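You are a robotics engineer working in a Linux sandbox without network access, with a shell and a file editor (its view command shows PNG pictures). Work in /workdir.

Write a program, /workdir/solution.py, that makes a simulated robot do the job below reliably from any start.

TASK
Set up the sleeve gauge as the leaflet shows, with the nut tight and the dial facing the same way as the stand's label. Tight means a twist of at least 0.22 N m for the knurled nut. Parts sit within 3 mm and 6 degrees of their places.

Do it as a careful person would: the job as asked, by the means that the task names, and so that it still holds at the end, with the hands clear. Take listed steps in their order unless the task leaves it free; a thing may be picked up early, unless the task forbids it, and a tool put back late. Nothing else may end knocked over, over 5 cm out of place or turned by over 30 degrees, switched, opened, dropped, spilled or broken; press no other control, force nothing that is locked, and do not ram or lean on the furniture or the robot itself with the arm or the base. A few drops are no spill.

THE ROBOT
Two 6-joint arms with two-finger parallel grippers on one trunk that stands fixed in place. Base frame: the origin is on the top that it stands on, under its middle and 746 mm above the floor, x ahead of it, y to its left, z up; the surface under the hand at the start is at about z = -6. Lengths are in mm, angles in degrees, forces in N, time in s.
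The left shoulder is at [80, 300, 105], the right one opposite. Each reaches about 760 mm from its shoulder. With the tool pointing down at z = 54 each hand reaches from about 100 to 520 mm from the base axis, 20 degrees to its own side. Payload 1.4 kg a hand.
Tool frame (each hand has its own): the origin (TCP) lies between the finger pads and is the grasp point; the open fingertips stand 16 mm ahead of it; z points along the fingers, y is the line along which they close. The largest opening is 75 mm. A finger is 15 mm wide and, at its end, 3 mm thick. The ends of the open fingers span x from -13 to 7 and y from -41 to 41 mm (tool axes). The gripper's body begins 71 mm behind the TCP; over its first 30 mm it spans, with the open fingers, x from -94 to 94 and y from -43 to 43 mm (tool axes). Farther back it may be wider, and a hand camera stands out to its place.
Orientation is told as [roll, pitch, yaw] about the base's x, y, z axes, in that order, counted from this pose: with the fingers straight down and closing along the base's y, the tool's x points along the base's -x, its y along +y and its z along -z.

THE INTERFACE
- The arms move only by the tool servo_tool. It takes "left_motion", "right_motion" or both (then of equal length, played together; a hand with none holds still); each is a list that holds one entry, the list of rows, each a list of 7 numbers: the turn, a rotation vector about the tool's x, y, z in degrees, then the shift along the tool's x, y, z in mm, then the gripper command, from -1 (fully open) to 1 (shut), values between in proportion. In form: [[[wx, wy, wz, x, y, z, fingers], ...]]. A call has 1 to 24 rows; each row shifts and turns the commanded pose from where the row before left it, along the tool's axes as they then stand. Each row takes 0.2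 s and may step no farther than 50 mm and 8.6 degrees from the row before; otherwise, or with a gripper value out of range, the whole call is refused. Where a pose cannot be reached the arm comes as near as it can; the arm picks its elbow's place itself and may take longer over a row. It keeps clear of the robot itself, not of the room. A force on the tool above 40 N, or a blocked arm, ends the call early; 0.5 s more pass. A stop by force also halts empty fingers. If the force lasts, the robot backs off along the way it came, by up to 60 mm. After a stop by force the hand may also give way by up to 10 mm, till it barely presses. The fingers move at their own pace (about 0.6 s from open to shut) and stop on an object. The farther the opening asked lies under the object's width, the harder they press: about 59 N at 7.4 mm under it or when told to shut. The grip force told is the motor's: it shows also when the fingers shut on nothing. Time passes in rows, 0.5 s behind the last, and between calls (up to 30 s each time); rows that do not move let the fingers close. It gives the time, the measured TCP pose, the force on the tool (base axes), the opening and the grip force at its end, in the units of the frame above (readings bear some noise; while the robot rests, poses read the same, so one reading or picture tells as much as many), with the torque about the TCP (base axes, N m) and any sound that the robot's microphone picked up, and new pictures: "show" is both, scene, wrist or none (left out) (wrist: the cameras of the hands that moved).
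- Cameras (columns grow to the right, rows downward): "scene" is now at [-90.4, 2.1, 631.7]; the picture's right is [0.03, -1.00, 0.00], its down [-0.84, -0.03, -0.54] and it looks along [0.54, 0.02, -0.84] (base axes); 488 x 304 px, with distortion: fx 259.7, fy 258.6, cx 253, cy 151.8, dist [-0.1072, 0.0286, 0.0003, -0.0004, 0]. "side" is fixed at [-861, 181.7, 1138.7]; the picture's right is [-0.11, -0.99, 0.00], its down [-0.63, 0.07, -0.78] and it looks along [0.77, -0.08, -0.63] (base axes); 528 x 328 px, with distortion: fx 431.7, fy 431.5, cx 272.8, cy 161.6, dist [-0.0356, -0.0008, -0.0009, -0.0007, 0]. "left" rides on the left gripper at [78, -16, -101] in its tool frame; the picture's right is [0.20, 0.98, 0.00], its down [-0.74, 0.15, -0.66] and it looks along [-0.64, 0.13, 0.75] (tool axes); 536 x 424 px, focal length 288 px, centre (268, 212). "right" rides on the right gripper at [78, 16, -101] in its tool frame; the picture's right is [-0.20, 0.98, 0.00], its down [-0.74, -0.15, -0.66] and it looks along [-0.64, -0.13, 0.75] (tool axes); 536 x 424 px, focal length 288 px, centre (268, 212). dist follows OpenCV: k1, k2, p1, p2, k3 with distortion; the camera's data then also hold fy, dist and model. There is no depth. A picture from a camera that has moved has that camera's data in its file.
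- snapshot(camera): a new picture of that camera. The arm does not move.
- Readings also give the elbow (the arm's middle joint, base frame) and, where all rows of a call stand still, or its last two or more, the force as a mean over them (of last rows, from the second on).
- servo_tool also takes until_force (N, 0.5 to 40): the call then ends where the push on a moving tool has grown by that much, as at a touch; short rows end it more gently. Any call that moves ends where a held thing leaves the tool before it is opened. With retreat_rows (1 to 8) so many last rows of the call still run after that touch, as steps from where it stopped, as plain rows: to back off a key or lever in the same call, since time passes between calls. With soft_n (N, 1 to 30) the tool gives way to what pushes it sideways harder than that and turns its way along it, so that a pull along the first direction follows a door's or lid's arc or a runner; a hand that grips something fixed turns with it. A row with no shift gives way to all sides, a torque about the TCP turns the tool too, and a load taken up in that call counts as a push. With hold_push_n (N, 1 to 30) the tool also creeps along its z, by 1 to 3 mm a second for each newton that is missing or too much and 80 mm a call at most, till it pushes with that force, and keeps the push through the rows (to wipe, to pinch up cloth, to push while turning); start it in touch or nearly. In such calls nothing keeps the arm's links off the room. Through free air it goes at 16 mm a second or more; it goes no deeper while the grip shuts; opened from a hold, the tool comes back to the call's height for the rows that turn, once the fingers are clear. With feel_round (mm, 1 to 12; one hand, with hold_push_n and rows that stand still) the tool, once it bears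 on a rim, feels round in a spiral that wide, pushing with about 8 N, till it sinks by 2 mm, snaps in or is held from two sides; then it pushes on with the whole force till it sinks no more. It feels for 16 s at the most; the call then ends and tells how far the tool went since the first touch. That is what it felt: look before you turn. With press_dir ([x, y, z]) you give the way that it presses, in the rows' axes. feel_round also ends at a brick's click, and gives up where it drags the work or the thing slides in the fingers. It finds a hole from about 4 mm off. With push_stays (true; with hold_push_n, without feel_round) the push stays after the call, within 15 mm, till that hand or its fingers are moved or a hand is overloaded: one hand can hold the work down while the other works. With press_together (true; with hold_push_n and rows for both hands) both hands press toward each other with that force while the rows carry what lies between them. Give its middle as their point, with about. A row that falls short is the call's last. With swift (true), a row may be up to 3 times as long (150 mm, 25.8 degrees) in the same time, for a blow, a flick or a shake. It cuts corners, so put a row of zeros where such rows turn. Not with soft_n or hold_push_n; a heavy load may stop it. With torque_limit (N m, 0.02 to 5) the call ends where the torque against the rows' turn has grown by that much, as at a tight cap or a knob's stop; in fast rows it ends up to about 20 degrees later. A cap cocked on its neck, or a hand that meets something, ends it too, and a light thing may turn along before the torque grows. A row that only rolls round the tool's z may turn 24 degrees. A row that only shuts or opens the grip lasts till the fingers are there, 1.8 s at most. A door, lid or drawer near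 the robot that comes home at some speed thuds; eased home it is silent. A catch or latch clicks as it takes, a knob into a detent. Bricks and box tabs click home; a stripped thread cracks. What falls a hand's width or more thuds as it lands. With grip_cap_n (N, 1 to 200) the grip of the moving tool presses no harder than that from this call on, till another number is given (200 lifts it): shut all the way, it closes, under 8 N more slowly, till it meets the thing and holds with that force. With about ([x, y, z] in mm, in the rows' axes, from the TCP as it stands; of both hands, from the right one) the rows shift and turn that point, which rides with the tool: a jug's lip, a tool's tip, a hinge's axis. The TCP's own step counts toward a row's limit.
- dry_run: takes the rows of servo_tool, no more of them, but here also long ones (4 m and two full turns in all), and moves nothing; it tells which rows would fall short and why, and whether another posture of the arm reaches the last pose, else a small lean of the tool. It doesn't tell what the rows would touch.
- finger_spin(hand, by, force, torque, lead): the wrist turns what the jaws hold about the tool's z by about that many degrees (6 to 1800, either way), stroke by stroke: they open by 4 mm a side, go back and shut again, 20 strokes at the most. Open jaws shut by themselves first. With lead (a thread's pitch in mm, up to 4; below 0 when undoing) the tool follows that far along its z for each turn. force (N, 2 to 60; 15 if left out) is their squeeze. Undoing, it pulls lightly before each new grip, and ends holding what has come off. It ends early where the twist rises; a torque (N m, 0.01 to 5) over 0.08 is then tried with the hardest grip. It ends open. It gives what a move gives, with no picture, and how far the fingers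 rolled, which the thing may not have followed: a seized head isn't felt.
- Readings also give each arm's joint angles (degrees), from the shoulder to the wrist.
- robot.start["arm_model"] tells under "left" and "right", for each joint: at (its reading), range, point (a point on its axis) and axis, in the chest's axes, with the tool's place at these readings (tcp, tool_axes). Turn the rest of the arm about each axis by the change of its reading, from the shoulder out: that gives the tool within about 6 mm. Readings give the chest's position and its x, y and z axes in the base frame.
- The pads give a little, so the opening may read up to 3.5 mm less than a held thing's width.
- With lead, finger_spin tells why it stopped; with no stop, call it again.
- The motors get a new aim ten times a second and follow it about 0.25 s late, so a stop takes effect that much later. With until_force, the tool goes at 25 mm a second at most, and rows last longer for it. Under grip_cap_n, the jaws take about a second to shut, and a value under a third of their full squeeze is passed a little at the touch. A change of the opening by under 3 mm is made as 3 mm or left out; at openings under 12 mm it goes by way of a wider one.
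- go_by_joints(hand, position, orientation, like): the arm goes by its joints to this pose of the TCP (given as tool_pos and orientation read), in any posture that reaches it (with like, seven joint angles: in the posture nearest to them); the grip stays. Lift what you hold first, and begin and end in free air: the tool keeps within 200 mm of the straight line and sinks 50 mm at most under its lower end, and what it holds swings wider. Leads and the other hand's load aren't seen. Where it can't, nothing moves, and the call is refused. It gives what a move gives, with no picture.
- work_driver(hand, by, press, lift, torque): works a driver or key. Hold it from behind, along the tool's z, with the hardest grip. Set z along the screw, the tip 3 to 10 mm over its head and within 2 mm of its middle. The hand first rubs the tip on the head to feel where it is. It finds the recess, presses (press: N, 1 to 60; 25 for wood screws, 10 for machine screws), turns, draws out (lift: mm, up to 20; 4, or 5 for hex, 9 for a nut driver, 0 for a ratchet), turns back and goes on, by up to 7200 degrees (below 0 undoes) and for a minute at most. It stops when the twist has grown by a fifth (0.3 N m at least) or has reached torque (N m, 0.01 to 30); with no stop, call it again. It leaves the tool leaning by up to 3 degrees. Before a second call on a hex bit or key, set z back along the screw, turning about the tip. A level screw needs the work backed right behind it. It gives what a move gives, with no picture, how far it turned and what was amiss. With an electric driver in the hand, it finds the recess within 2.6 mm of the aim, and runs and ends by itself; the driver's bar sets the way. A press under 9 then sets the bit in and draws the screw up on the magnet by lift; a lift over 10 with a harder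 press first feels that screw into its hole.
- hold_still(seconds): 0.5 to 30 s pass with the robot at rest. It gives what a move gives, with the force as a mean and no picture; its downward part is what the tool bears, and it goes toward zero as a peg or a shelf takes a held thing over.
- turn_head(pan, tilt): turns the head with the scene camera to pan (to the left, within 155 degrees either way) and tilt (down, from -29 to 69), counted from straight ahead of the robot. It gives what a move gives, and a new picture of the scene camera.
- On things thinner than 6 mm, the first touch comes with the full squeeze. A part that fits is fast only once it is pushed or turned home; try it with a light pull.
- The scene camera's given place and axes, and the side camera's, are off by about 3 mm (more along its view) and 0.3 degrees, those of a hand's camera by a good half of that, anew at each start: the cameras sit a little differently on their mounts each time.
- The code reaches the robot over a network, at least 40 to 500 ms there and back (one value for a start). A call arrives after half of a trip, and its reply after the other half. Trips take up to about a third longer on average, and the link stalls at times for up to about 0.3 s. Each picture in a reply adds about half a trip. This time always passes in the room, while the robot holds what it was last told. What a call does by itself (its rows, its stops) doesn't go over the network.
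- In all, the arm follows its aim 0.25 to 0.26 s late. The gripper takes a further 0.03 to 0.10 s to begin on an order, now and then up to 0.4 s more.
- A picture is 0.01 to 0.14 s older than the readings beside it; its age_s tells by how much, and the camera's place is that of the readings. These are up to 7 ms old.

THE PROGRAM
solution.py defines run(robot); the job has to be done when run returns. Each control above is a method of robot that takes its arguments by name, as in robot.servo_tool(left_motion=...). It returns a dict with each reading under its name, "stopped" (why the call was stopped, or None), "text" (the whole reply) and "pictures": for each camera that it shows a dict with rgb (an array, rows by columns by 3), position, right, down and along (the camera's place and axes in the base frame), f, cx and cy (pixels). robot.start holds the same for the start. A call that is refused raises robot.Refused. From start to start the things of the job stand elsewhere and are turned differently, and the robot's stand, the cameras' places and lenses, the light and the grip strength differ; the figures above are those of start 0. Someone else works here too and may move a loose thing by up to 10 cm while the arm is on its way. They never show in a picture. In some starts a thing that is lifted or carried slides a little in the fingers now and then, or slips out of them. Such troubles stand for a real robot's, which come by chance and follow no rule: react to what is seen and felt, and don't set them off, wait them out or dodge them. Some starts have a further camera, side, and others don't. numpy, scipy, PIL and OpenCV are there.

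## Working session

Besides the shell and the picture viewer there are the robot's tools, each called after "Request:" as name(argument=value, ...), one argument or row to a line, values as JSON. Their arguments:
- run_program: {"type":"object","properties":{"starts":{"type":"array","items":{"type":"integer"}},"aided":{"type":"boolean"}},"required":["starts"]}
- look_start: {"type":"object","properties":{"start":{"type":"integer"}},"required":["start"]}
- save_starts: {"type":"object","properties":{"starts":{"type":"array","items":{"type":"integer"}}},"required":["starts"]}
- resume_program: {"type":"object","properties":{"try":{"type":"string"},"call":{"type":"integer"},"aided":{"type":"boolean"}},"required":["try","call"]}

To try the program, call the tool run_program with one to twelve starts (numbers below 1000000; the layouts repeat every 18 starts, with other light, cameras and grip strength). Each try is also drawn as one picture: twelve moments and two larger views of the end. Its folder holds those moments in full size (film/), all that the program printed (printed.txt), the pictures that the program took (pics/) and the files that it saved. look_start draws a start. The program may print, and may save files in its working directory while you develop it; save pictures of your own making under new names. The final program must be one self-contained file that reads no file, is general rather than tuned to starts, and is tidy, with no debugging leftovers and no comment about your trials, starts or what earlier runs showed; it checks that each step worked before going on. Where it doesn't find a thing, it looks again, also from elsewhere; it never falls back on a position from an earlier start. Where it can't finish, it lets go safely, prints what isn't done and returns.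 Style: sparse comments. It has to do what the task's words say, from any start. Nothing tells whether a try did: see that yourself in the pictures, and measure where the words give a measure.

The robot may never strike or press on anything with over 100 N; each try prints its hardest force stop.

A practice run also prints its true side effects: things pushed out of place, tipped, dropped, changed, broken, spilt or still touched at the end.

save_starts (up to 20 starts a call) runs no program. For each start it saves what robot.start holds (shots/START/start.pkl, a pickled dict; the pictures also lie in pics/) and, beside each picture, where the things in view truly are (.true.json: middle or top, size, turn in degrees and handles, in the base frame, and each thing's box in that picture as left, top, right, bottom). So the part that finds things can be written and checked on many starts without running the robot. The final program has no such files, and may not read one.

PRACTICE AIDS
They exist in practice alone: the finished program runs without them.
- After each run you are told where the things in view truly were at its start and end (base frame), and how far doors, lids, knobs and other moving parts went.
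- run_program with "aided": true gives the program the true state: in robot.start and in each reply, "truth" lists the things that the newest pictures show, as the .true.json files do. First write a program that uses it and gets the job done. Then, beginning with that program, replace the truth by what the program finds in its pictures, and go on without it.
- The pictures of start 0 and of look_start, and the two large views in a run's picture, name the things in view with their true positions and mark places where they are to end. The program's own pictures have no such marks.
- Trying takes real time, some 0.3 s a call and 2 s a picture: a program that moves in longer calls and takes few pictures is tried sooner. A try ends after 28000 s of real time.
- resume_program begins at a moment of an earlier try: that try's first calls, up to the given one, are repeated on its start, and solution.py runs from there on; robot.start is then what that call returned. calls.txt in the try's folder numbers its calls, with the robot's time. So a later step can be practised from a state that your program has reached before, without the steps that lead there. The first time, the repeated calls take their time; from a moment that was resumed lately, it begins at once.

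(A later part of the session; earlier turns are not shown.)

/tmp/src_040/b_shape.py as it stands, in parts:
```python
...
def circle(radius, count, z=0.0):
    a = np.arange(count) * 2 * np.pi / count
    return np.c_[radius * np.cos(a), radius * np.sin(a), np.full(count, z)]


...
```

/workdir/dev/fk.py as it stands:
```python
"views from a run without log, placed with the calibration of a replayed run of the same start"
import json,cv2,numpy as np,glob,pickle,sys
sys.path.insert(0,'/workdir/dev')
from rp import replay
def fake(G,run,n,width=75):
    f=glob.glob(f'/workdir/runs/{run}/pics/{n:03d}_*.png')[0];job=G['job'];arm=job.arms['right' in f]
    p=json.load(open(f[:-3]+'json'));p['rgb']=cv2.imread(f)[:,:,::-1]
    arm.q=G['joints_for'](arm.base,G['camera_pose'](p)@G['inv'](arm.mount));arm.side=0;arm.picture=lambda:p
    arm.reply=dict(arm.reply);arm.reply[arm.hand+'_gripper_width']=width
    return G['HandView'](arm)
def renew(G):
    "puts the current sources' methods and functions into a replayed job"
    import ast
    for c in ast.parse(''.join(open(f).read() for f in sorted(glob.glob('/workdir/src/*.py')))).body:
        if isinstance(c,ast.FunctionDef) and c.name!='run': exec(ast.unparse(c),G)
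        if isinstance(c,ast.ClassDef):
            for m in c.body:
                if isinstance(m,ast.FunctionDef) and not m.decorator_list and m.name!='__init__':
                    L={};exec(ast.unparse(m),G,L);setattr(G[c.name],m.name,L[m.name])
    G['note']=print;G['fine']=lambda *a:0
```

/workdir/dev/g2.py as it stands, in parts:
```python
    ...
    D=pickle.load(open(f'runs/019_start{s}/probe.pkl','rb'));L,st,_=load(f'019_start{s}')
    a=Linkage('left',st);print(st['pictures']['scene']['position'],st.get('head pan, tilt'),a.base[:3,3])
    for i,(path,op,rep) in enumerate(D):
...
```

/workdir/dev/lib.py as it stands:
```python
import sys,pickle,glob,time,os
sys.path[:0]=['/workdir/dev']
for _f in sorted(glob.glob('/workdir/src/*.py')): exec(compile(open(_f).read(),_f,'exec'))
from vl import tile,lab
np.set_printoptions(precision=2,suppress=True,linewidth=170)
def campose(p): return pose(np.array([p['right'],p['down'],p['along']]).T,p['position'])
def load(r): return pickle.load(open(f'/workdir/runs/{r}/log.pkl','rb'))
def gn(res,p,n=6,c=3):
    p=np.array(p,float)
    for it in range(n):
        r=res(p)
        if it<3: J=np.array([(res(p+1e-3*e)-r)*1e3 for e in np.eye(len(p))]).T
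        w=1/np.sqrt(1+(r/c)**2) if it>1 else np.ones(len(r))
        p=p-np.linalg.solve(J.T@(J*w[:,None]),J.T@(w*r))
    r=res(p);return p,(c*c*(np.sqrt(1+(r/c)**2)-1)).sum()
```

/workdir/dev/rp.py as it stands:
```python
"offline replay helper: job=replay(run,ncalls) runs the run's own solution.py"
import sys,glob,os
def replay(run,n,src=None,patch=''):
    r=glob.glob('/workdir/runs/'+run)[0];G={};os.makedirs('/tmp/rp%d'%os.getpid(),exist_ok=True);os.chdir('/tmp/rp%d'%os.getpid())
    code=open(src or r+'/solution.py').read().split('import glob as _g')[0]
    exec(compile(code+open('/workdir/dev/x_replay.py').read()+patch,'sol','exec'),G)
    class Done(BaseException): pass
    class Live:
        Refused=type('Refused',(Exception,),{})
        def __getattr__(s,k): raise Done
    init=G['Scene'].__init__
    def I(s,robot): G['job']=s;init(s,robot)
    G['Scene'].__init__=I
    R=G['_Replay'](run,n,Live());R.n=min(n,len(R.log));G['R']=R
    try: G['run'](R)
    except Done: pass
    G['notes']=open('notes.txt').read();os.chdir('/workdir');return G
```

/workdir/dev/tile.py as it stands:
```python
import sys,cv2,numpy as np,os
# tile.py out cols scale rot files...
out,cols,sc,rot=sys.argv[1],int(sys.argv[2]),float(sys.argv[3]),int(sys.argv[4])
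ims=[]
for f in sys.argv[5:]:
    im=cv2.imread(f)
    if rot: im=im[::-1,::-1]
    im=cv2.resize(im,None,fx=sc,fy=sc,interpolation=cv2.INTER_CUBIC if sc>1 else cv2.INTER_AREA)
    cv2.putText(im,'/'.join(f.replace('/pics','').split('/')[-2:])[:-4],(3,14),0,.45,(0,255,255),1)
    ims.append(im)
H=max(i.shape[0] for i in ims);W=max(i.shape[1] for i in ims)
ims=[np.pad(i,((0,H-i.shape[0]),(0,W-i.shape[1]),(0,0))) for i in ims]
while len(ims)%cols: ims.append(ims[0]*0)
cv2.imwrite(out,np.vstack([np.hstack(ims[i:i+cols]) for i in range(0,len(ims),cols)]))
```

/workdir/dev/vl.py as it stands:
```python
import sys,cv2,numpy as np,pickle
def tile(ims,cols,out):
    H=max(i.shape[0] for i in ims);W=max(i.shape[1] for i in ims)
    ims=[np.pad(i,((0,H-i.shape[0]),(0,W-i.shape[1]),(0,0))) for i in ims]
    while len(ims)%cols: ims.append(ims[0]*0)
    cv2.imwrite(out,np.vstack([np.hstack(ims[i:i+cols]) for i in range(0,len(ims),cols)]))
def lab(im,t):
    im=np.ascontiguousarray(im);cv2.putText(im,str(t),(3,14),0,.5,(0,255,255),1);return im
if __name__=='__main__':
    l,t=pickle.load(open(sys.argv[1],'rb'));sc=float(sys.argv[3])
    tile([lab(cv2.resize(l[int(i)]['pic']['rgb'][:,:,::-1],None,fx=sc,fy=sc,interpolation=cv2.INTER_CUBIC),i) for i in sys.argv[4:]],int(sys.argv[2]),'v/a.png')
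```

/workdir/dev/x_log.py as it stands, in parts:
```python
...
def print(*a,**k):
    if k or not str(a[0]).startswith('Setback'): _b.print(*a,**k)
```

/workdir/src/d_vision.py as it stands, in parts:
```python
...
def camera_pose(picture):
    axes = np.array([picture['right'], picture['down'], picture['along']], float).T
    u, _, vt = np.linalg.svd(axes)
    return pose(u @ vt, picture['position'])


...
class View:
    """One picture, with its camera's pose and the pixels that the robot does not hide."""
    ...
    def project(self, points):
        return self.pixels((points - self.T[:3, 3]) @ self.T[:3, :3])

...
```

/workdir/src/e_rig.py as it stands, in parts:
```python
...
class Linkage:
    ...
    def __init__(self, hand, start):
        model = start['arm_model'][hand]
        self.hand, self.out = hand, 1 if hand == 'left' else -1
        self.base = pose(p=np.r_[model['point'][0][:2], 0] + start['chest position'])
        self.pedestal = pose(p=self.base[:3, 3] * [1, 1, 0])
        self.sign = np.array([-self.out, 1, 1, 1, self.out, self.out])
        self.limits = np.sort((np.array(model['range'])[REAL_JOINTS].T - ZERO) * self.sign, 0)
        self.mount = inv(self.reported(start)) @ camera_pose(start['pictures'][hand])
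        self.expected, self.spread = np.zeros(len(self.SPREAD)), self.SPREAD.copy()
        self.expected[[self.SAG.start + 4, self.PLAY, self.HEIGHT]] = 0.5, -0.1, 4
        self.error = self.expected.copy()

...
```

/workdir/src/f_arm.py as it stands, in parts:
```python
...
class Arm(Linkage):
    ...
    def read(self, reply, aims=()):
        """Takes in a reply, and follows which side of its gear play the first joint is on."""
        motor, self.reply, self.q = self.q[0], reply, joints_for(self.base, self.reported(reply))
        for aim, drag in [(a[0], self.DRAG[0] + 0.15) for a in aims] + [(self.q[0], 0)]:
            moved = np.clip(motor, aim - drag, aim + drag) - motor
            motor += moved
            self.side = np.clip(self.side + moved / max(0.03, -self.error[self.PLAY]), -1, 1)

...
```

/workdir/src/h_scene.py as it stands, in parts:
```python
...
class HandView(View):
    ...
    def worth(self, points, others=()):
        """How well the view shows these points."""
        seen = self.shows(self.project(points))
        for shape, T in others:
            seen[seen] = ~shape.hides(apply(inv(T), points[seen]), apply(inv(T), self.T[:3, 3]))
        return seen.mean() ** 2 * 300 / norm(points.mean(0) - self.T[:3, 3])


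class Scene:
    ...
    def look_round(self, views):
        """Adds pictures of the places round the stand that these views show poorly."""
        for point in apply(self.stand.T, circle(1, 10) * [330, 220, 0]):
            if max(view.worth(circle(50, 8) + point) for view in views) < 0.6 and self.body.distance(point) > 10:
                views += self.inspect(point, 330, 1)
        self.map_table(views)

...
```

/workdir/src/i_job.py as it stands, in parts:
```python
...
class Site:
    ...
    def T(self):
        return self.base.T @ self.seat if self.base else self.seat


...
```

View /workdir/v/a.png

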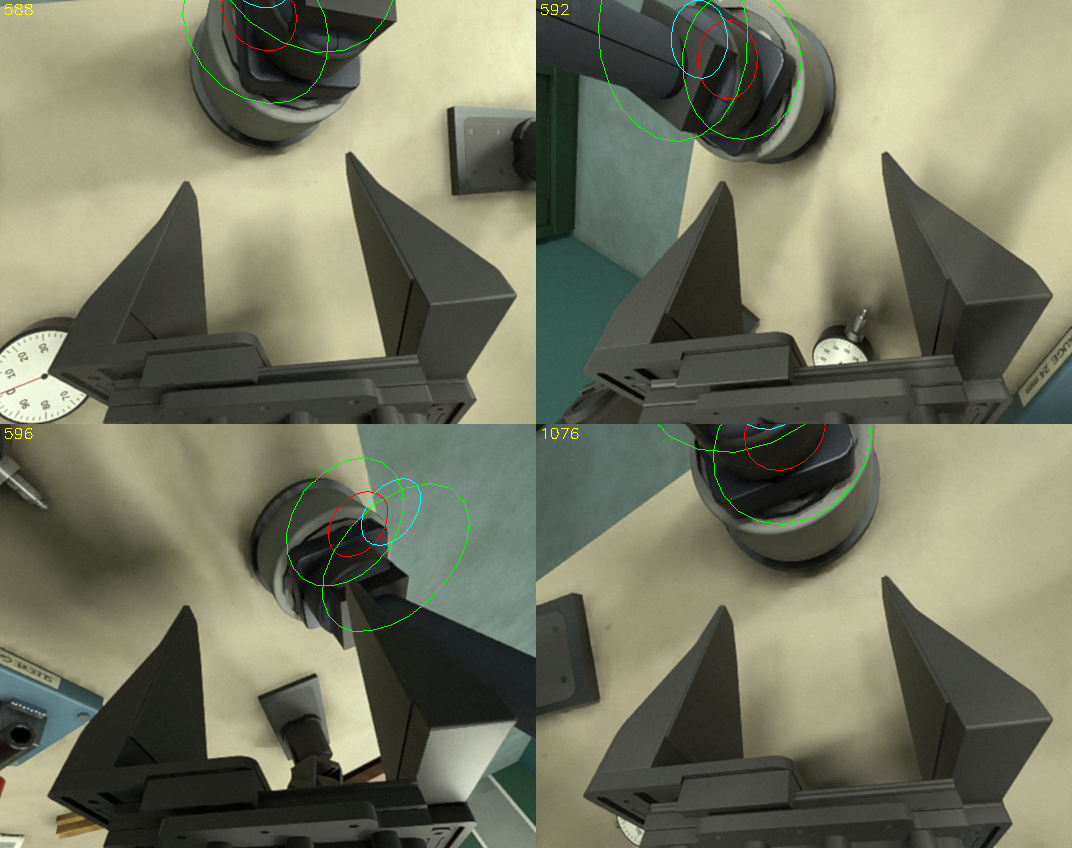

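```bash
cd /workdir && cat > dev/k8.py <<'E'
from fk import *
from vl import tile,lab
run=sys.argv[1]
G=replay(run,75);job=G['job'];st=job.robot.start;print(run,job.arms[0].base[:3,3],'head pan, tilt' in st,st['pictures']['scene']['position'],st['chest position'])
C=G['circle'](58,12)
V=sorted(job.views,key=lambda v:-v.worth(np.r_[C,C+[0,0,100]]))[:1]
if len(sys.argv)>2: V=[fake(G,sys.argv[2],int(n)) for n in sys.argv[3:]]
for i,v in enumerate(V):
    im=v.rgb[:,:,::-1].astype(np.uint8).copy()
    for x,c in ((-40,(0,0,255)),(0,(0,255,0))):
        for z in (0,45): cv2.polylines(im,[v.project(G['circle'](58,30,z)+[x,0,0]).round().astype(np.int32)],True,c,1)
    cv2.imwrite(f'/tmp/m_{run}_{i}.png',im)
E
export OMP_NUM_THREADS=1; rm -f /tmp/m_*; python dev/k8.py 042_start323 041_start323 592 596 & for r in 046_start4 046_start0 ; do python dev/k8.py $r; done; wait;  for r in 045_start373 046_start3 ; do python dev/k8.py $r & done; wait; python dev/tile.py v/a.png 3 0.9 0 /tmp/m_*
```

```text
042_start323 [ 60.  299.9 105.1] True [-90.7  20.4 634.8] [-0.0, -0.1, 105.1]
046_start4 [ 60.  300.  105.1] True [-96.1  -0.6 625.9] [-0.0, -0.0, 105.1]
046_start0 [ 60.  300.  105.1] True [-90.4   2.1 631.7] [0.0, -0.0, 105.1]
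045_start373 [ 60.  300.  105.1] False [-612.  -222.7  603.6] [-0.0, 0.0, 105.1]
046_start3 [ 60.1 299.9 105. ] False [-393.  -271.8  583.8] [0.1, -0.1, 105.0]
```

View /workdir/v/a.png

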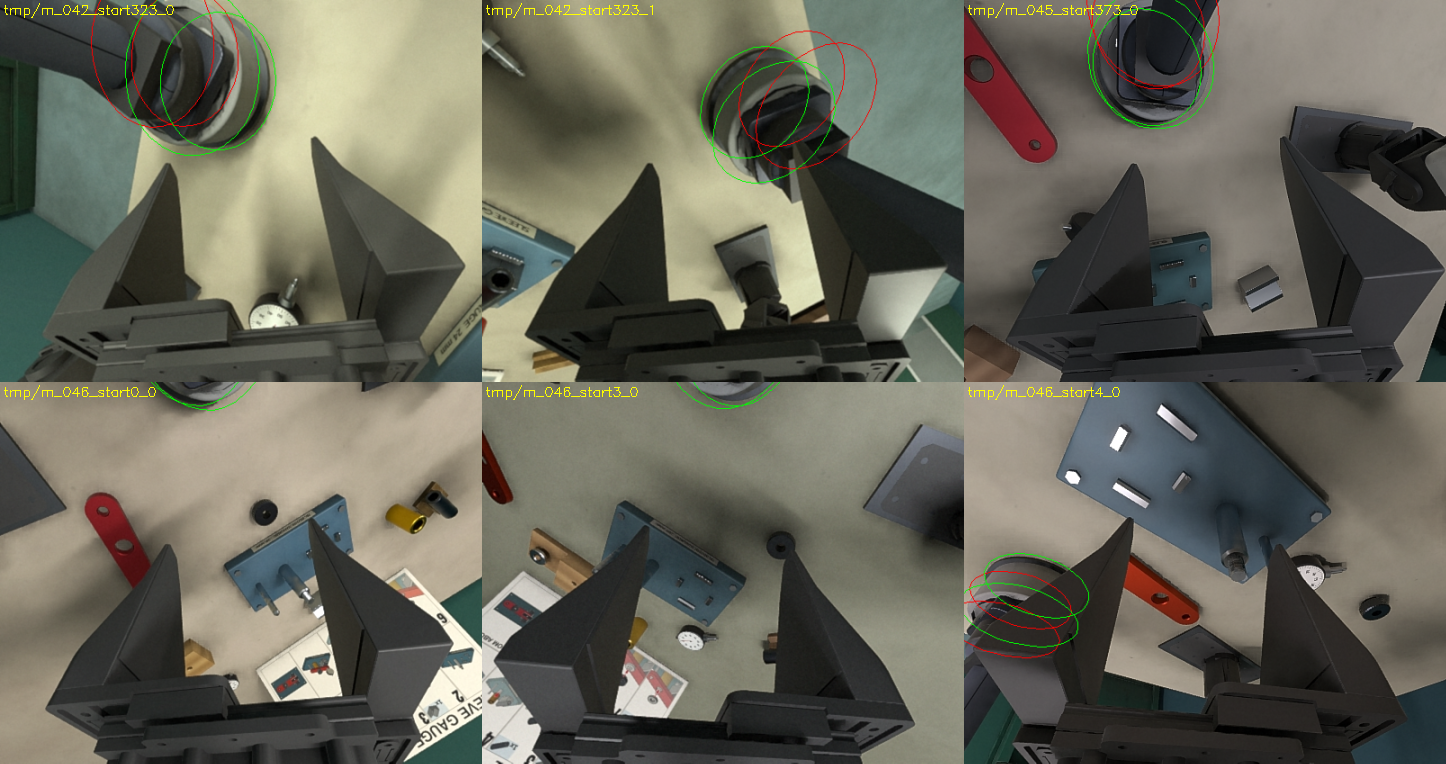

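```bash
cd /workdir && cat dev/syn.py; cat > dev/k9.py <<'E'
exec(open('/workdir/dev/lib.py').read())
ims=[]
for s in (3,11,12,13):
  st=pickle.load(open(f'shots/{s}/start.pkl','rb'))
  for cam in ('scene',):
    v=View(st['pictures'][cam]);print(v.T[:3,3]);k=3;im=cv2.resize(v.rgb[:,:,::-1].astype(np.uint8),None,fx=k,fy=k,interpolation=cv2.INTER_CUBIC)
    for r,z,x in ((55,0,0),(55,50,0),(35,90,0),(30,150,-12),(30,230,-20),(30,400,-60)):
        cv2.polylines(im,[((v.project(circle(r,30,z-5)+[x,0,0])+.5)*k).round().astype(np.int32)],True,(0,255,0),1)
    c=int(v.project(np.array([-20,0,200.]))[0]*k);ims.append(np.pad(im,((0,0),(200,200),(0,0)))[:900,c:c+380])
tile(ims,4,'/workdir/v/a.png')
E
python dev/k9.py
```

```text
"syn.py from to: planner on synthetic layouts"
exec(open('dev/mc.py').read().split("if __name__")[0])
import gc
FS=sorted(glob.glob('dev/state/*.pkl'))
def synth(seed):
    rng=np.random.default_rng(seed);job=scene(FS[seed%len(FS)]);U=rng.uniform
    def clear(t,T,gap_=12):
        free=cv2.distanceTransform((~job.taken(t)).astype(np.uint8),cv2.DIST_L2,5)*3
        return sample(free,(apply(T,t.shape.edges[::3,:3])-TABLE[0,0])[:,1::-1]/3).min()>gap_
    while 1:
        for t in job.things: t.T=None
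        wide=seed%4==0
        S=flat((U(230,480),U(-290,290),22),U(-150,-40)) if wide else flat((U(240,360),U(-160,130),22),U(-108,-60))
        if not clear(job.stand,S,40): continue
        job.stand.T=S;G=S@up(-22);job.leaflet.T=G@flat((U(-120,100),U(315,370),0),U(-16,16))
        L=LEAFLET.moved(job.leaflet.T)
        if any(L.holds(circle(60,12)+[396,y,100]).any() for y in (295,-295)): continue
        ok=True
        for t,lo,hi,yaw in ((job.holder,(160,-10),(300,190),25),(job.rest,(-340,-85),(-160,185),36),(job.beam,(-50,-255),(335,150),180),(job.vee,(-350,-190),(60,195),180),(job.spacer,(-370,-100),(120,200),180),(job.nut,(-140,-140),(300,190),180),(job.dial,(-140,-215),(350,250),180)):
            for _ in range(60):
                T=G@flat(np.r_[U(lo,hi),0],U(-yaw,yaw))@t.rests[int(t is job.dial and U()<.25)]
                d=min(norm((T-a.base)[:2,3]) for a in job.arms)
                if 125<d<560 and T[0,3]>30 and clear(t,T): t.T=T;break
            else: ok=False;break
        if ok: break
    job.sleeve.T=job.rest.T@job.sleeve.rests[0];job.washer.T=job.holder.T@shift(40,0,25)
    loc=apply(inv(G),TABLE.reshape(-1,3)).reshape(TABLE.shape)
    job.bare=(abs(loc[...,0])<600)&(loc[...,1]>-330)&(loc[...,1]<450)&(TABLE[...,0]>40)&(abs(TABLE[...,1])<600)&~job.taken()
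    job.fixed=Room(STAND.moved(S).solids+(LEAFLET+WALL).moved(job.leaflet.T).solids,within=job.body)
    return job
def goal(job,p): return Site(p.base,p.seat,p.entry,p.drop) if p is not job.nut else Site(job.stand,up(p.entry)@p.seat,2)
if __name__=='__main__':
  bad=0
  for seed in range(int(sys.argv[1]),int(sys.argv[2])):
    gc.collect();job=synth(seed)
    for p in job.parts:
        if not job.plan(p,[goal(job,p)]):
            near=min((norm(apply(t.T,t.shape.edges[::4,:3])[:,None,:2]-apply(p.T,p.shape.corners[::2])[:,:2],axis=2).min().round(),t.name) for t in job.things if t is not p and t.T is not None and (p.name,t.name) not in(('sleeve','sleeve rest'),('washer','dial holder')))
            keep={o:o.T for o in job.parts if o is not p and o not in job.fitted and norm((o.T-p.T)[:2,3])<150}
            for o in keep: o.T=None
            alone=bool(job.plan(p,[goal(job,p)]))
            g=goal(job,p);f=lambda T,l:[int(np.isfinite(job.room(a,p).stations(a,T@p.alike,p.grasps,p.widths,l)).any(0).sum()) for a in job.arms]
            print(seed,p.name,'room helps' if alone else 'NO',p.T[:2,3].round(),'stand',job.stand.T[:2,3].round(),round(heading(job.stand.T[:3,0])),'reach',min(norm((p.T-a.base)[:2,3]) for a in job.arms).round(),*near,'pick',f(p.T,32),'put',f(up(g.drop)@g.T,g.lift),flush=True)
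            for o in keep: o.T=keep[o]
        p.T=p.home;job.fitted.append(p)
  print('done',sys.argv[1:])
[-393.  -271.8  583.8]
[-132.1  284.8 1278.2]
[-665.5  -12.9 1096.5]
[-916.6 -256.2 1207.4]
```

View /workdir/v/a.png

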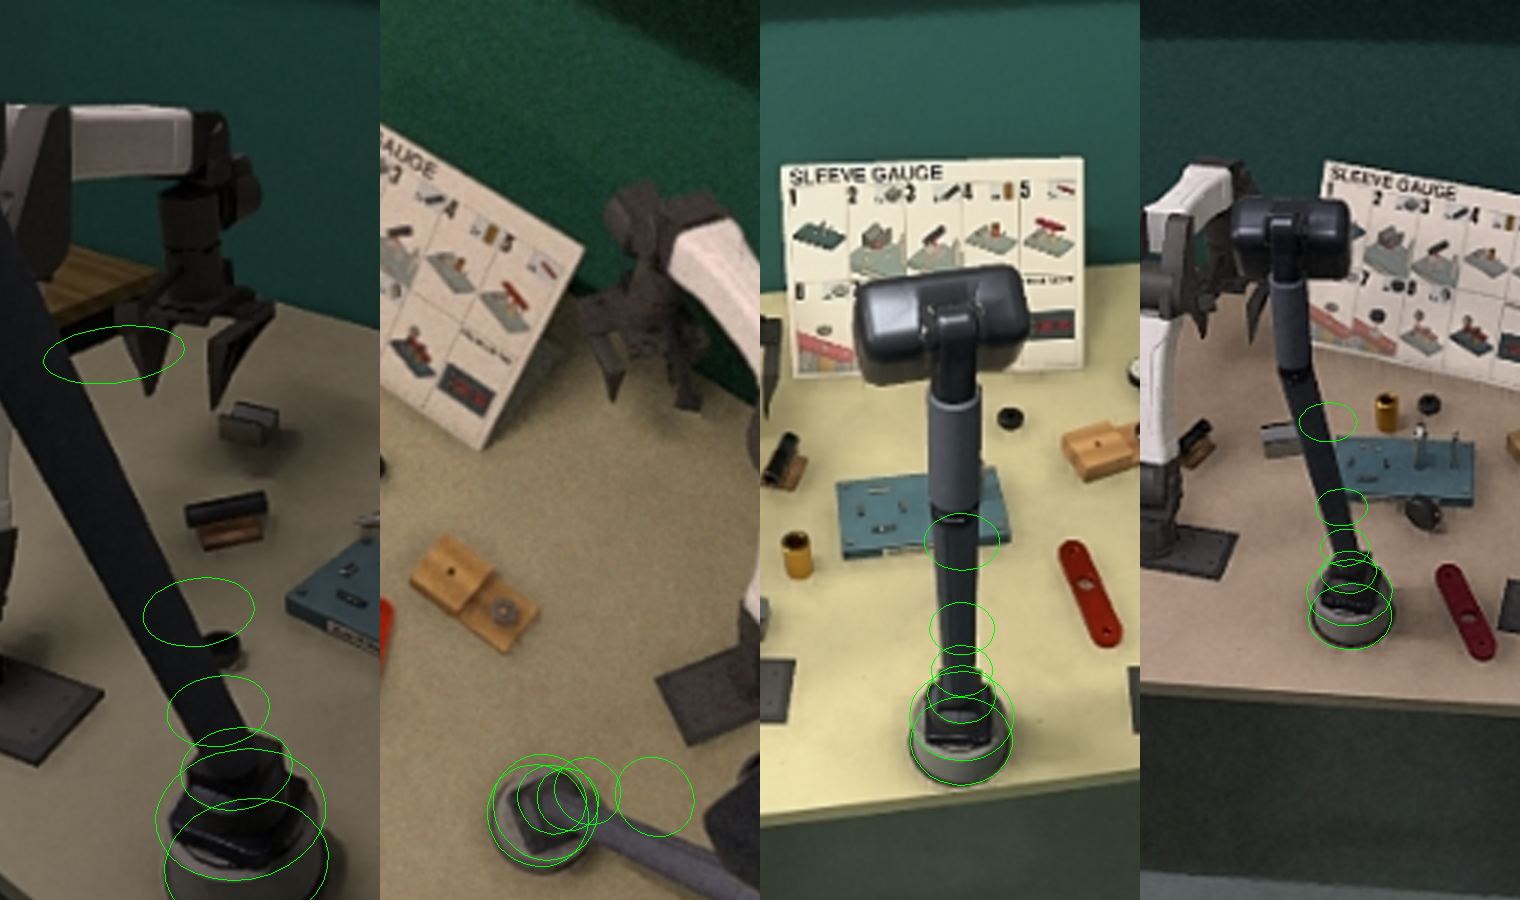

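```bash
cd /workdir && cat src/h_scene.py
```

```text
# --------------------------------------------------------------- the scene

SURVEY = np.array([[10, -20, 10, -11, -20, 55], [-45, -5, -10, -6, -5, 70], [-63, -20, 15, -11, -10, 70],
                   [-63, -20, 20, -11, 45, -105], [-35, -5, 5, -11, 30, -105], [-10, 0, 0, -6, 30, -110],
                   [-5, -10, 25, -26, 35, -105]], float)
TABLE = np.moveaxis(np.mgrid[-90:810:3, -720:720:3, 0:1][..., 0], 0, 2).astype(np.float32)
OVER = spin(Y, 180)
CLUTTER = box(350, 0, 700, 1400, 0, 100)
WALL = box(0, 336, 1600, 400, 0, 600)  # behind the leaflet


def ramp(value, low, high):
    return np.clip((value - low) / (high - low), 0, 1)


def likeness(colour, hues):
    """How much brightness, redness and yellowness (logarithms, against the table) look like a material."""
    bright, red, yellow = np.moveaxis(hues, -1, 0)
    warm = red + yellow
    black = ramp(bright, -0.4, -0.9) * ramp(warm, 0.25, 0.05)
    return {'blue': lambda: ramp(warm, -0.3, -0.5) * ramp(yellow, -0.05, -0.2),
            'red': lambda: ramp(red, 0.4, 0.7),
            'wood': lambda: ramp(warm, 0.15, 0.35) * ramp(red, 0.6, 0.4),
            'brass': lambda: ramp(yellow, 0.2, 0.6) * ramp(red, 0.6, 0.4),
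            'black': lambda: np.maximum(black, 0.5 * ramp(warm, -0.1, -0.25)),
            'dial': lambda: np.maximum(black, ramp(warm, -0.03, -0.12) * ramp(bright, -0.3, 0.1)),
            'steel': lambda: ramp(warm, -0.04, -0.18),
            'table': lambda: ramp(np.hypot(red, yellow), 0.14, 0.07)}[colour]()


class HandView(View):
    def __init__(self, arm):
        super().__init__(arm.picture())
        self.arm, self.q, self.side = arm, arm.q, arm.side
        self.clear = self.uncovered([apply(inv(arm.camera), solid) for solid in hand_solids(arm.width)], 3)
        self.place()

    def place(self):
        frames = self.arm.frames(self.q, self.side)
        self.T = frames[-1] @ self.arm.camera
        links = (self.arm.pedestal, FOOT.solids), (frames[1], UPPER_ARM)
        self.past_arm = self.uncovered([apply(inv(self.T) @ F, solid) for F, solids in links for solid in solids], 6)

    def hues(self):
        r, g, b = np.moveaxis(np.log(cv2.GaussianBlur(self.rgb, (0, 0), 1) + 10), 2, 0)
        return np.dstack([g - float(np.percentile(g[self.clear > 0], 70)), r - g, g - b])

    def looks_like(self, colour, points):
        uv = self.project(points)
        return likeness(colour, sample(self.hues, uv) - self.arm.table_hue) * sample(self.past_arm, uv), self.shows(uv)

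    def worth(self, points, others=()):
        """How well the view shows these points."""
        seen = self.shows(self.project(points))
        for shape, T in others:
            seen[seen] = ~shape.hides(apply(inv(T), points[seen]), apply(inv(T), self.T[:3, 3]))
        return seen.mean() ** 2 * 300 / norm(points.mean(0) - self.T[:3, 3])


class Scene:
    """What is known of the table, and the looking that keeps it up to date."""

    def __init__(self, robot):
        self.robot = robot
        self.arms = [Arm(robot, hand) for hand in ('left', 'right')]
        self.calibration = Calibration(self.arms)
        self.parts = catalogue()
        self.vee, self.sleeve, self.spacer, self.beam, self.washer, self.nut, self.dial = self.parts
        self.stand, self.leaflet = Thing('stand', STAND, 'blue'), Thing('leaflet', LEAFLET, None)
        self.holder, self.rest = Thing('dial holder', HOLDER, 'wood'), Thing('sleeve rest', REST, 'wood')
        self.stand.rests = [up(PLATE)]
        for part in self.parts:
            part.base = self.beam if part is self.dial else self.stand
        self.things = [self.stand, self.leaflet, self.holder, self.rest, *self.parts]
        self.views, self.fitted, self.bare, self.top = [], [], None, None
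        self.feet = Shape([], MAST + [apply(arm.pedestal, solid) for arm in self.arms for solid in FOOT.solids])
        unknown = CLUTTER + box(750, 0, 560, 1400, 0, 268) + box(750, 0, 660, 1400, 0, 170)
        guarded = [box(*arm.base[:2, 3], 72, 192, 0, 56).solids[0] for arm in self.arms]
        self.body = Room(self.feet.solids + guarded + [MAST[0] * [1, 1.1, 1.1] + X * 8], margin=GUARD)
        self.fixed = Room(unknown.solids, within=self.body)

    def other(self, arm):
        return self.arms[arm is self.arms[0]]

    def others(self, *but):
        poses = {thing: thing.T for thing in self.things} | {a.load: a.tool @ a.hold for a in self.arms if a.load}
        return [(thing.shape, T) for thing, T in poses.items() if T is not None and thing not in but]

    def room(self, arm, *but):
        """What one arm has to keep clear of while the other one is parked."""
        loose = self.others(self.leaflet, self.stand, arm.load, *but)
        centres, radii = self.other(arm).balls(self.other(arm).berth, 75, (1, 2, 3))
        solids = [apply(T, solid) for shape, T in loose for solid in shape.solids]
        return Room(solids, (centres, radii + 2 * GUARD), self.fixed)

    def move(self, arm, q):
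        arm.follow(self.room(arm).route(arm, q))

    def park(self, arm):
        if not arm.parked:
            self.move(arm, arm.berth)
            arm.regain()

    def inspect(self, point, distance, count, arms=None, earlier=(), axis=None):
        """Pictures of a point from different sides."""
        views, rooms = [], {arm: self.room(arm) for arm in arms or self.arms}
        for _ in range(count):
            eyes = [view.T for view in (*earlier, *views)]
            options = [(*room.vantage(arm, point, distance, eyes, axis), arm) for arm, room in rooms.items()]
            _, q, arm = min(options, key=lambda option: option[0] + option[2].parked)
            if q is not None:
                self.park(self.other(arm))
                self.move(arm, q)
                arm.grip(75)
                views.append(self.look(arm))
        return views

    def look(self, arm):
        self.views = self.views[-23:] + [HandView(arm)]
        return self.views[-1]

    def recalibrate(self, rounds=2):
        self.calibration.solve(rounds)
        for view in self.views:
            view.place()

    def best_views(self, views, thing, centre, count):
        points = np.vstack([circle(r * thing.radius, 8) for r in (0.4, 0.9)]) + centre
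        blocks = [(self.feet, np.eye(4))] + [(LEAFLET, self.leaflet.T)] * (self.leaflet.T is not None)
        worth = np.array([view.worth(points, blocks) for view in views])
        return [views[i] for i in np.argsort(-worth)[:count] if worth[i] > max(0.08, 0.3 * worth.max())]

    def chart(self, views, colour, height):
        """A map of the table that tells where the views show this material."""
        found, shown = 0, 0.3
        for view in views:
            like, seen = view.looks_like(colour, TABLE + Z * height)
            weight = seen * (400 / norm(TABLE - view.T[:3, 3], axis=2)) ** 2
            found, shown = found + like * weight, shown + weight
        return (found / shown).astype(np.float32)

    def map_table(self, views):
        """Notes where the table is bare, and how far its top reaches."""
        self.bare = self.chart(views, 'table', 0) > 0.3
        patches = ndimage.label(ndimage.binary_erosion(self.bare, iterations=4))[0]
        largest = patches == 1 + np.bincount(patches.ravel())[1:].argmax()
        outline = cv2.convexHull(cv2.findNonZero(largest.astype(np.uint8)))
        self.top = ndimage.binary_erosion(cv2.fillConvexPoly(np.zeros(largest.shape), outline, 1), iterations=8)

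    def taken(self, *but):
        """A map of the table that tells where known things stand."""
        mask = np.zeros(TABLE.shape[:2], np.uint8)
        for shape, T in self.others(*but) + [(self.feet, np.eye(4))]:
            for solid in shape.solids:
                cells = np.rint((apply(T, solid) - TABLE[0, 0]) / 3).astype(np.int32)
                cv2.fillConvexPoly(mask, cv2.convexHull(cells[:, [1, 0]].copy()), 1)
        return cv2.dilate(mask, np.ones((5, 5))) > 0

    def blobs(self, views, thing, count):
        """Likely places for a thing, by its colour."""
        size = np.ptp(apply(thing.rests[0], thing.shape.corners), axis=0)
        chart = self.chart(views, thing.colour, min(0.7 * size[2], 25))
        taken, blur = self.taken(thing, self.rest) | ~self.top, np.sqrt(size[0] * size[1]) / 10
        if self.leaflet.T is not None:
            taken |= apply(inv(self.leaflet.T), TABLE)[..., 1] > 20
        chart[taken] = 0
        chart = (cv2.GaussianBlur(chart, (0, 0), blur) - cv2.GaussianBlur(chart, (0, 0), 2.5 * blur)) * ~taken
        peaks = (chart == ndimage.maximum_filter(chart, 15)) & (chart > 0.04)
        return TABLE[peaks][np.argsort(-chart[peaks])[:count]].astype(float)

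    def vacant(self, thing, T):
        """Whether there is room for a thing among the others."""
        points = apply(T, thing.inside)
        blocks = self.others(thing, self.leaflet) + [(self.feet, np.eye(4))]
        buried = [shape.holds(apply(inv(at), points)) for shape, at in blocks] + [points[:, 2] < -2]
        return np.any(buried, 0).mean() < 0.35 and points[:, 2].min() > -5

    def judge(self, views, thing, T, spread):
        """Fits a thing in each view by itself; gives a score for edges and colour, and the fits."""
        others = [(shape, at) for shape, at in self.others(thing) if norm((at - T)[:3, 3]) < 220]
        fits = [Fit([view], thing.shape, T, spread, others) for view in views]
        counts = np.array([fit.count for fit in fits]) + 1e-6
        likes = [view.looks_like(thing.colour, apply(fit.T, thing.inside)) for view, fit in zip(views, fits)]
        colour = sum(like @ seen for like, seen in likes) / (sum(seen.sum() for _, seen in likes) + 1)
        edges = counts @ [fit.score for fit in fits] / max(counts.sum(), 40)
        return edges * min(1, 0.3 + 1.5 * colour), list(zip(views, fits))

    def locate(self, views, thing, places, rests, radius=18, spread=(1, 1, 4, 4, 4, 3)):
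        """The best score, pose and fits for a thing lying in one of these ways near one of these places."""
        guesses = []
        for place in places:
            near = self.best_views(views, thing, place + Z * 15, 4)
            for k, rest in enumerate(rests * bool(near)):
                usual = 1 if k == 0 else 0.85
                found = search(near[:3], thing.shape, flat(place, thing.headings(rest)) @ rest, radius, count=2)
                guesses += [(match * usual, usual, T, near) for match, T in found]
        best = (0, None, [])
        for _, usual, T, near in sorted(guesses, key=lambda g: -g[0])[:5]:
            fit = Fit(near, thing.shape, T, [0.01, 0.01, 5, 5, 5, 0.01], self.others(thing))
            score, fits = self.judge(near, thing, fit.T, spread)
            score *= usual * min(1, 0.5 + fit.score) * self.vacant(thing, fit.T)
            note('   ', thing.name, fit.T[:3, 3].round(), f'{heading(fit.T[:3, 0]):.0f} match joint {fit.score:.2f} n {len(near)} = {score:.2f}')
            best = max(best, (score, fit.T, fits), key=first)
        return best

    def adopt(self, thing, T, fits):
        thing.T, thing.level = T, True
        for view, fit in fits:
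            if fit.score > 0.33 and fit.count > 30:
                self.calibration.add(view, thing.mark, fit)
        self.recalibrate(3)
        if thing is self.sleeve and abs(T[2, 3] - thing.rests[0][2, 3]) < 1:
            self.rest.T = flat(thing.T[:3, 3] * [1, 1, 0], heading(thing.T[:3, 2]) + 90)

    def spot_stand(self, view, place, yaws):
        """Searches one view widely, since its arm may not be calibrated yet."""
        guesses = search([view], STAND, flat(np.r_[place[:2], PLATE], yaws), 56, 4)
        fits = [Fit([view], STAND, T, [3, 3, 4, 12, 12, 12], self.others(self.stand), 12) for _, T in guesses]
        fit = max(fits, key=lambda f: f.score)
        fit.score *= min(1, fit.count / 250)
        note('    stand', view.arm.hand, fit.T[:3, 3].round(), f'{heading(fit.T[:3, 0]):.0f} match {guesses[0][0]:.2f} {fit.score:.2f}', fit.count)
        return fit

    def find_stand(self, views):
        fit = max((self.spot_stand(view, place, every(5)) for place in self.blobs(views, self.stand, 3)
                   for view in self.best_views(views, self.stand, place, 3)), key=lambda f: f.score, default=None)
        if fit is None or fit.score < 0.4:
            raise Setback('the stand is not in sight')
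        self.stand.T = flat(np.r_[fit.T[:2, 3], PLATE], heading(fit.T[:3, 0]))

    def calibrate(self, views):
        """Learns the arms' errors from how the stand shows in these views."""
        stand = self.stand
        for view in self.best_views(views, stand, stand.T[:3, 3], 5):
            fit = self.spot_stand(view, stand.T[:3, 3], heading(stand.T[:3, 0]) + np.arange(-8, 9, 4))
            if fit.score > 0.36:
                self.calibration.add(view, stand.mark, fit)
                self.recalibrate(6)

    def find_leaflet(self, views):
        """Its printed face is the one large patch that is full of edges."""
        across, along = np.mgrid[-1.2:1.3:0.3, -0.12:1.13:0.248].reshape(2, -1)
        points = np.outer(across, X * 210) + np.outer(along, [0, 162, 262]) - Y * 96
        sign = np.where((abs(across) < 1) & (abs(along - 0.5) < 0.5), 1, -0.7)
        places = np.mgrid[420:860:20, -460:470:24, 0:1].reshape(3, -1).T
        poses = flat(places[:, None], np.arange(-170, -9, 8)).reshape(-1, 4, 4)
        points, score = apply(poses, points), 0
        for view in views:
            edges = (np.hypot(view.du, view.dv)[..., 0] > 4 + view.grain) * view.clear
            busy, uv = cv2.blur(edges.astype(np.float32), (21, 21)), view.project(points)
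            score = score + ((np.minimum(sample(busy, uv), 0.3) - 0.15) * view.shows(uv)) @ sign
        T, outline = poses[score.argmax()], Shape(LEAFLET.edges, [])
        views = [view for view in views if len(view.trace(outline, T)[0]) > 30]
        if views:
            T = search(views, outline, T @ spin(Z, np.arange(-12, 13, 2)), 48, 4)[0][1]
            fit = Fit(views, outline, T, [0.01, 0.01, 2, 8, 8, 0.01])
            note('    leaflet', score.max(), fit.score, gap(poses[score.argmax()], fit.T))
            self.leaflet.T = fit.T

    def sweep(self):
        """Pictures of the whole table."""
        views = []
        for arm in self.arms:
            self.park(self.other(arm))
            for q in SURVEY * [arm.out, 1, 1, 1, arm.out, arm.out]:
                self.move(arm, q)
                views.append(self.look(arm))
            uvs = [(view, view.project(TABLE[70:200:3, 110:370:3])) for view in views[-len(SURVEY):]]
            arm.table_hue = np.median(np.vstack([sample(v.hues, uv)[v.shows(uv)] for v, uv in uvs]), 0) * [0, 1, 1]
        self.map_table(views)
        return views

    def look_round(self, views):
        """Adds pictures of the places round the stand that these views show poorly."""
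        for point in apply(self.stand.T, circle(1, 10) * [330, 220, 0]):
            if max(view.worth(circle(50, 8) + point) for view in views) < 0.6 and self.body.distance(point) > 10:
                views += self.inspect(point, 330, 1)
        self.map_table(views)

    def take_stock(self, views):
        """Looks for the things that are not known yet; tells whether all are known then."""
        things = self.beam, self.holder, self.spacer, self.sleeve, self.dial, self.vee, self.nut
        for thing in things:
            if thing.T is None:
                places = [p for p in self.blobs(views, thing, 7) if norm(p - self.stand.T[:3, 3]) < 480]
                score, T, fits = self.locate(views, thing, places, thing.rests[:2], max(18, thing.radius / 2))
                if score > (0.3 if len(fits) > 1 else 0.4):
                    self.adopt(thing, T, fits)
        return all(thing.T is not None for thing in things)

    def survey(self):
        for arm in self.arms:
            if arm.reply is self.robot.start:
                arm.check_mount(arm.reply['pictures'][arm.hand])
                arm.follow([np.r_[arm.q[0], PARK[1:]], arm.berth])
                arm.regain()
        views = self.sweep()
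        self.find_stand(views)
        for arm in self.arms:
            self.calibrate([view for view in views if view.arm is arm])
        self.map_table(views)
        self.find_leaflet(views)
        solids = STAND.moved(self.stand.T).solids
        if self.leaflet.T is not None:
            solids += (LEAFLET + WALL).moved(self.leaflet.T).solids
        if not self.take_stock(views):
            self.fixed = Room(solids + CLUTTER.solids, within=self.body)
            self.look_round(views)
            self.take_stock(views)
        self.fixed = Room(solids, within=self.body)
        for arm in self.arms[::-1]:
            self.calibrate(self.inspect(apply(self.stand.T, Z * 20), 230, 3, [arm]))
        return True

    def sight(self, view, thing, doubt=1.0):
        """Measures a thing afresh where it is expected; gives its pose as this view has it."""
        spread, others = np.array([0.3, 0.3, 2, 3, 3, 1.2]) * doubt, self.others(thing)
        fits = [Fit([view], thing.shape, thing.T, spread * k, others, reach) for k, reach in ((0.4, 5), (1, 12))]
        if max(fit.score for fit in fits) < 0.36:
            for _, T in search([view], thing.shape, [thing.T], 20, 2):
                fits.append(Fit([view], thing.shape, T, spread * 2, others, 12))
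                fits[-1].score -= 0.06
        fit = max(fits, key=lambda f: f.score)
        note('    sight', thing.name, f'{fit.score:.2f} n{fit.count}', gap(thing.T, fit.T), 'WIDE' * (fits.index(fit) > 1))
        if fit.score < 0.25 or fit.count < 25:
            return None
        if not thing.level:
            return fit.blend(view, thing.T, np.eye(6))
        local = inv(view.T) @ fit.T
        self.calibration.add(view, thing.mark, fit)
        self.recalibrate()
        fit.T = view.T @ local
        miss = gap(thing.T, fit.T)
        surprise = miss @ np.linalg.solve(fit.doubt(view) + Calibration.NOISE, miss)
        return fit.blend(view, thing.T, max(3, surprise / 6) * Calibration.NOISE)

    def landing(self, part, point):
        """Where a part comes to lie if it falls straight down from a point."""
        line = point - np.outer(np.arange(0, max(1, point[2]), 2), Z)
        struck = np.any([shape.holds(apply(inv(T), line)) for shape, T in self.others(part)], 0)
        return np.r_[point[:2], min(point[2], line[struck, 2].max(initial=0) + 20)]

    def hints(self, views, part):
        """Places where these views may show a part."""
        places = self.blobs(views, part, 8)
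        score, T, _ = self.locate(views, part, places, part.rests)
        return ([T[:3, 3]] if score > 0.2 else []) + list(places[:4] + Z * 20)

    def leads(self, part):
        """Places where a part may be: where it was last, then what ever wider looks suggest."""
        earlier = part.haunts[::-1]
        if part.T is not None:
            last = part.T[:3, 3] if part.level else self.landing(part, part.T[:3, 3])
            earlier = [place for place in earlier if norm(place - last) > 30]
            part.haunts = earlier[::-1] + [last]
            yield last
            yield from (place for place in self.hints(self.inspect(last, 360, 2), part)[:2] if norm(place - last) < 300)
        yield from earlier[:2]
        views = self.sweep()
        self.look_round(views)
        yield from self.hints(views, part)
        if self.holder.T is not None:
            yield from apply(self.holder.T, [(30, 0, 25), (-35, 0, 45)])
        yield from apply(self.stand.T, list(itertools.product((-70, 0, 60), (-38, 38), [15])))

    def locate_askew(self, views, part, place):
        """As locate, for a part that may lean in any way."""
        rng = np.random.default_rng(0)
        tumbled = pose(Rotation.from_quat(rng.normal(size=(300 if part.round else 2500, 4))).as_matrix(), place)
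        poses = list(tumbled) + [part.T] * (part.T is not None)
        for radius, step, count, scatter in ((20, 4, 14, 7), (8, 4, 6, 3), (4, 2, 4, 0)):
            found = [T for _, T in search(views, part.shape, poses, radius, step, count, (X, Y, Z))]
            poses = found + [nudge(T, np.r_[d, 0, 0, 0]) for T in found for d in rng.normal(size=(60, 3)) * scatter]
        # A pose that shows few edges, being hidden or seen end on, is too easy to match.
        usual = np.median([sum(len(view.trace(part.shape, T)[0]) for view in views) for T in tumbled[:15]])
        fits = [Fit(views, part.shape, T, [5] * 6, self.others(part)) for T in found]
        shares = [min(1, fit.count / (0.8 * usual + 1)) * self.vacant(part, fit.T) for fit in fits]
        fit, share = max(zip(fits, shares), key=lambda pair: pair[0].score * pair[1])
        note('    askew', part.name, fit.T[:3, 3], fit.T[:3, 2], round(share, 2), fit.score, self.judge(views, part, fit.T, [2] * 6)[0])
        return self.judge(views, part, fit.T, [2] * 6)[0] * share, fit.T

    def vote(self, view, part, T):
        """From 2 where a view shows the nut or the dial to lie like this, to -2 where it is turned over."""
        facing = unit((view.T - T)[:3, 3]) @ T[:3, 2]
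        if part is self.nut:
            scores = [max(Fit([view], part.shape, side @ up(h), [0.5, 0.5, 0.5, 3, 3, 3], self.others(part), 6).score
                          for h in (-3, 0, 3)) for side in (T, T @ OVER)]
            return np.clip((scores[0] - scores[1]) / 0.05, -2, 2) * (abs(facing) < 0.93)
        blank, numerals = (view.project(apply(T, np.vstack([circle(r, 30, 9 * np.sign(facing)) for r in radii])))
                           for radii in ((6, 8), (12, 15, 18, 21)))
        numerals = numerals[view.shows(numerals)]
        if abs(facing) < 0.45 or len(numerals) < 40:
            return 0
        grey = np.log(cv2.GaussianBlur(view.rgb.mean(2), (0, 0), 0.7) + 25)
        specks = cv2.morphologyEx(grey, cv2.MORPH_BLACKHAT, np.ones((7, 7)))
        ink = np.percentile(sample(specks, numerals), 85) - 1.4 * np.percentile(sample(specks, blank), 70)
        white = np.median(sample(view.hues, numerals)[:, 0])
        return np.sign(facing) * (2.8 * ramp(ink, 0.008, 0.032) + 1.2 * ramp(white, -1.2, -0.6) - 2)

    def turned_over(self, views, part, T):
        """The nut and the dial look much the same from both sides, so this looks again while in doubt."""
        if part not in (self.nut, self.dial):
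            return False
        votes = [self.vote(view, part, T) for view in views]
        for _ in range(3):
            if abs(sum(votes)) < 2.5:
                more = self.inspect(T[:3, 3], 170, 1, earlier=views, axis=T[:3, 2])
                views, votes = views + more, votes + [self.vote(view, part, T) for view in more]
        note('    votes', part.name, np.array(votes))
        return sum(votes) < 0

    def examine(self, part, place):
        """A close look at a place; gives score, pose, views and, unless the part leans, the fits."""
        if not (views := self.inspect(place, 210, 2)):
            return 0, pose(p=place), views, []
        rests = part.rests
        if part.T is not None and part.level:
            rests = [shift(*-part.T[:2, 3], 0) @ part.T] + rests
        score, T, fits = self.locate(views, part, [place * [1, 1, 0]], rests, 24)
        if score < 0.45 or not part.level:
            third = self.inspect(place, 260, 1, earlier=views)
            tilted_score, tilted = self.locate_askew(views + third, part, place)
            if T is None or tilted_score - 0.08 > score:
                return tilted_score - 0.08, tilted, views, []
        return score, T, views, fits

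    def find(self, part):
        """Makes sure of a part's pose; a faint match has to beat those at all other leads."""
        if part is self.washer and part.T is None and self.holder.T is not None:
            part.T = self.holder.T @ shift(40, 0, 25)
        finds = []
        for place in self.leads(part):
            score, T, views, fits = self.examine(part, place)
            trust = score * 0.85 ** sum(norm(T[:3, 3] - point) < 20 for point in part.letdowns)
            note('    lead', part.name, place.round(), f'{score:.2f} {trust:.2f}', bool(fits))
            finds.append((trust * (score > 0.32), T, views, fits))
            if trust > (0.36 if len(finds) == 1 else 0.42):
                break
        trust, T, views, fits = max(finds, key=first)
        if not trust:
            raise Setback(f'the {part.name} is not in sight')
        part.T, part.level = T, bool(fits)
        over = self.turned_over(views, part, T)
        if fits and over:
            self.adopt(part, T @ OVER, self.judge(views, part, T @ OVER, (1, 1, 4, 4, 4, 3))[1])
        elif fits:
            self.adopt(part, T, fits)
        elif over:
            part.T = Fit(views, part.shape, T @ OVER, [3] * 6, self.others(part)).T
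        return True
```

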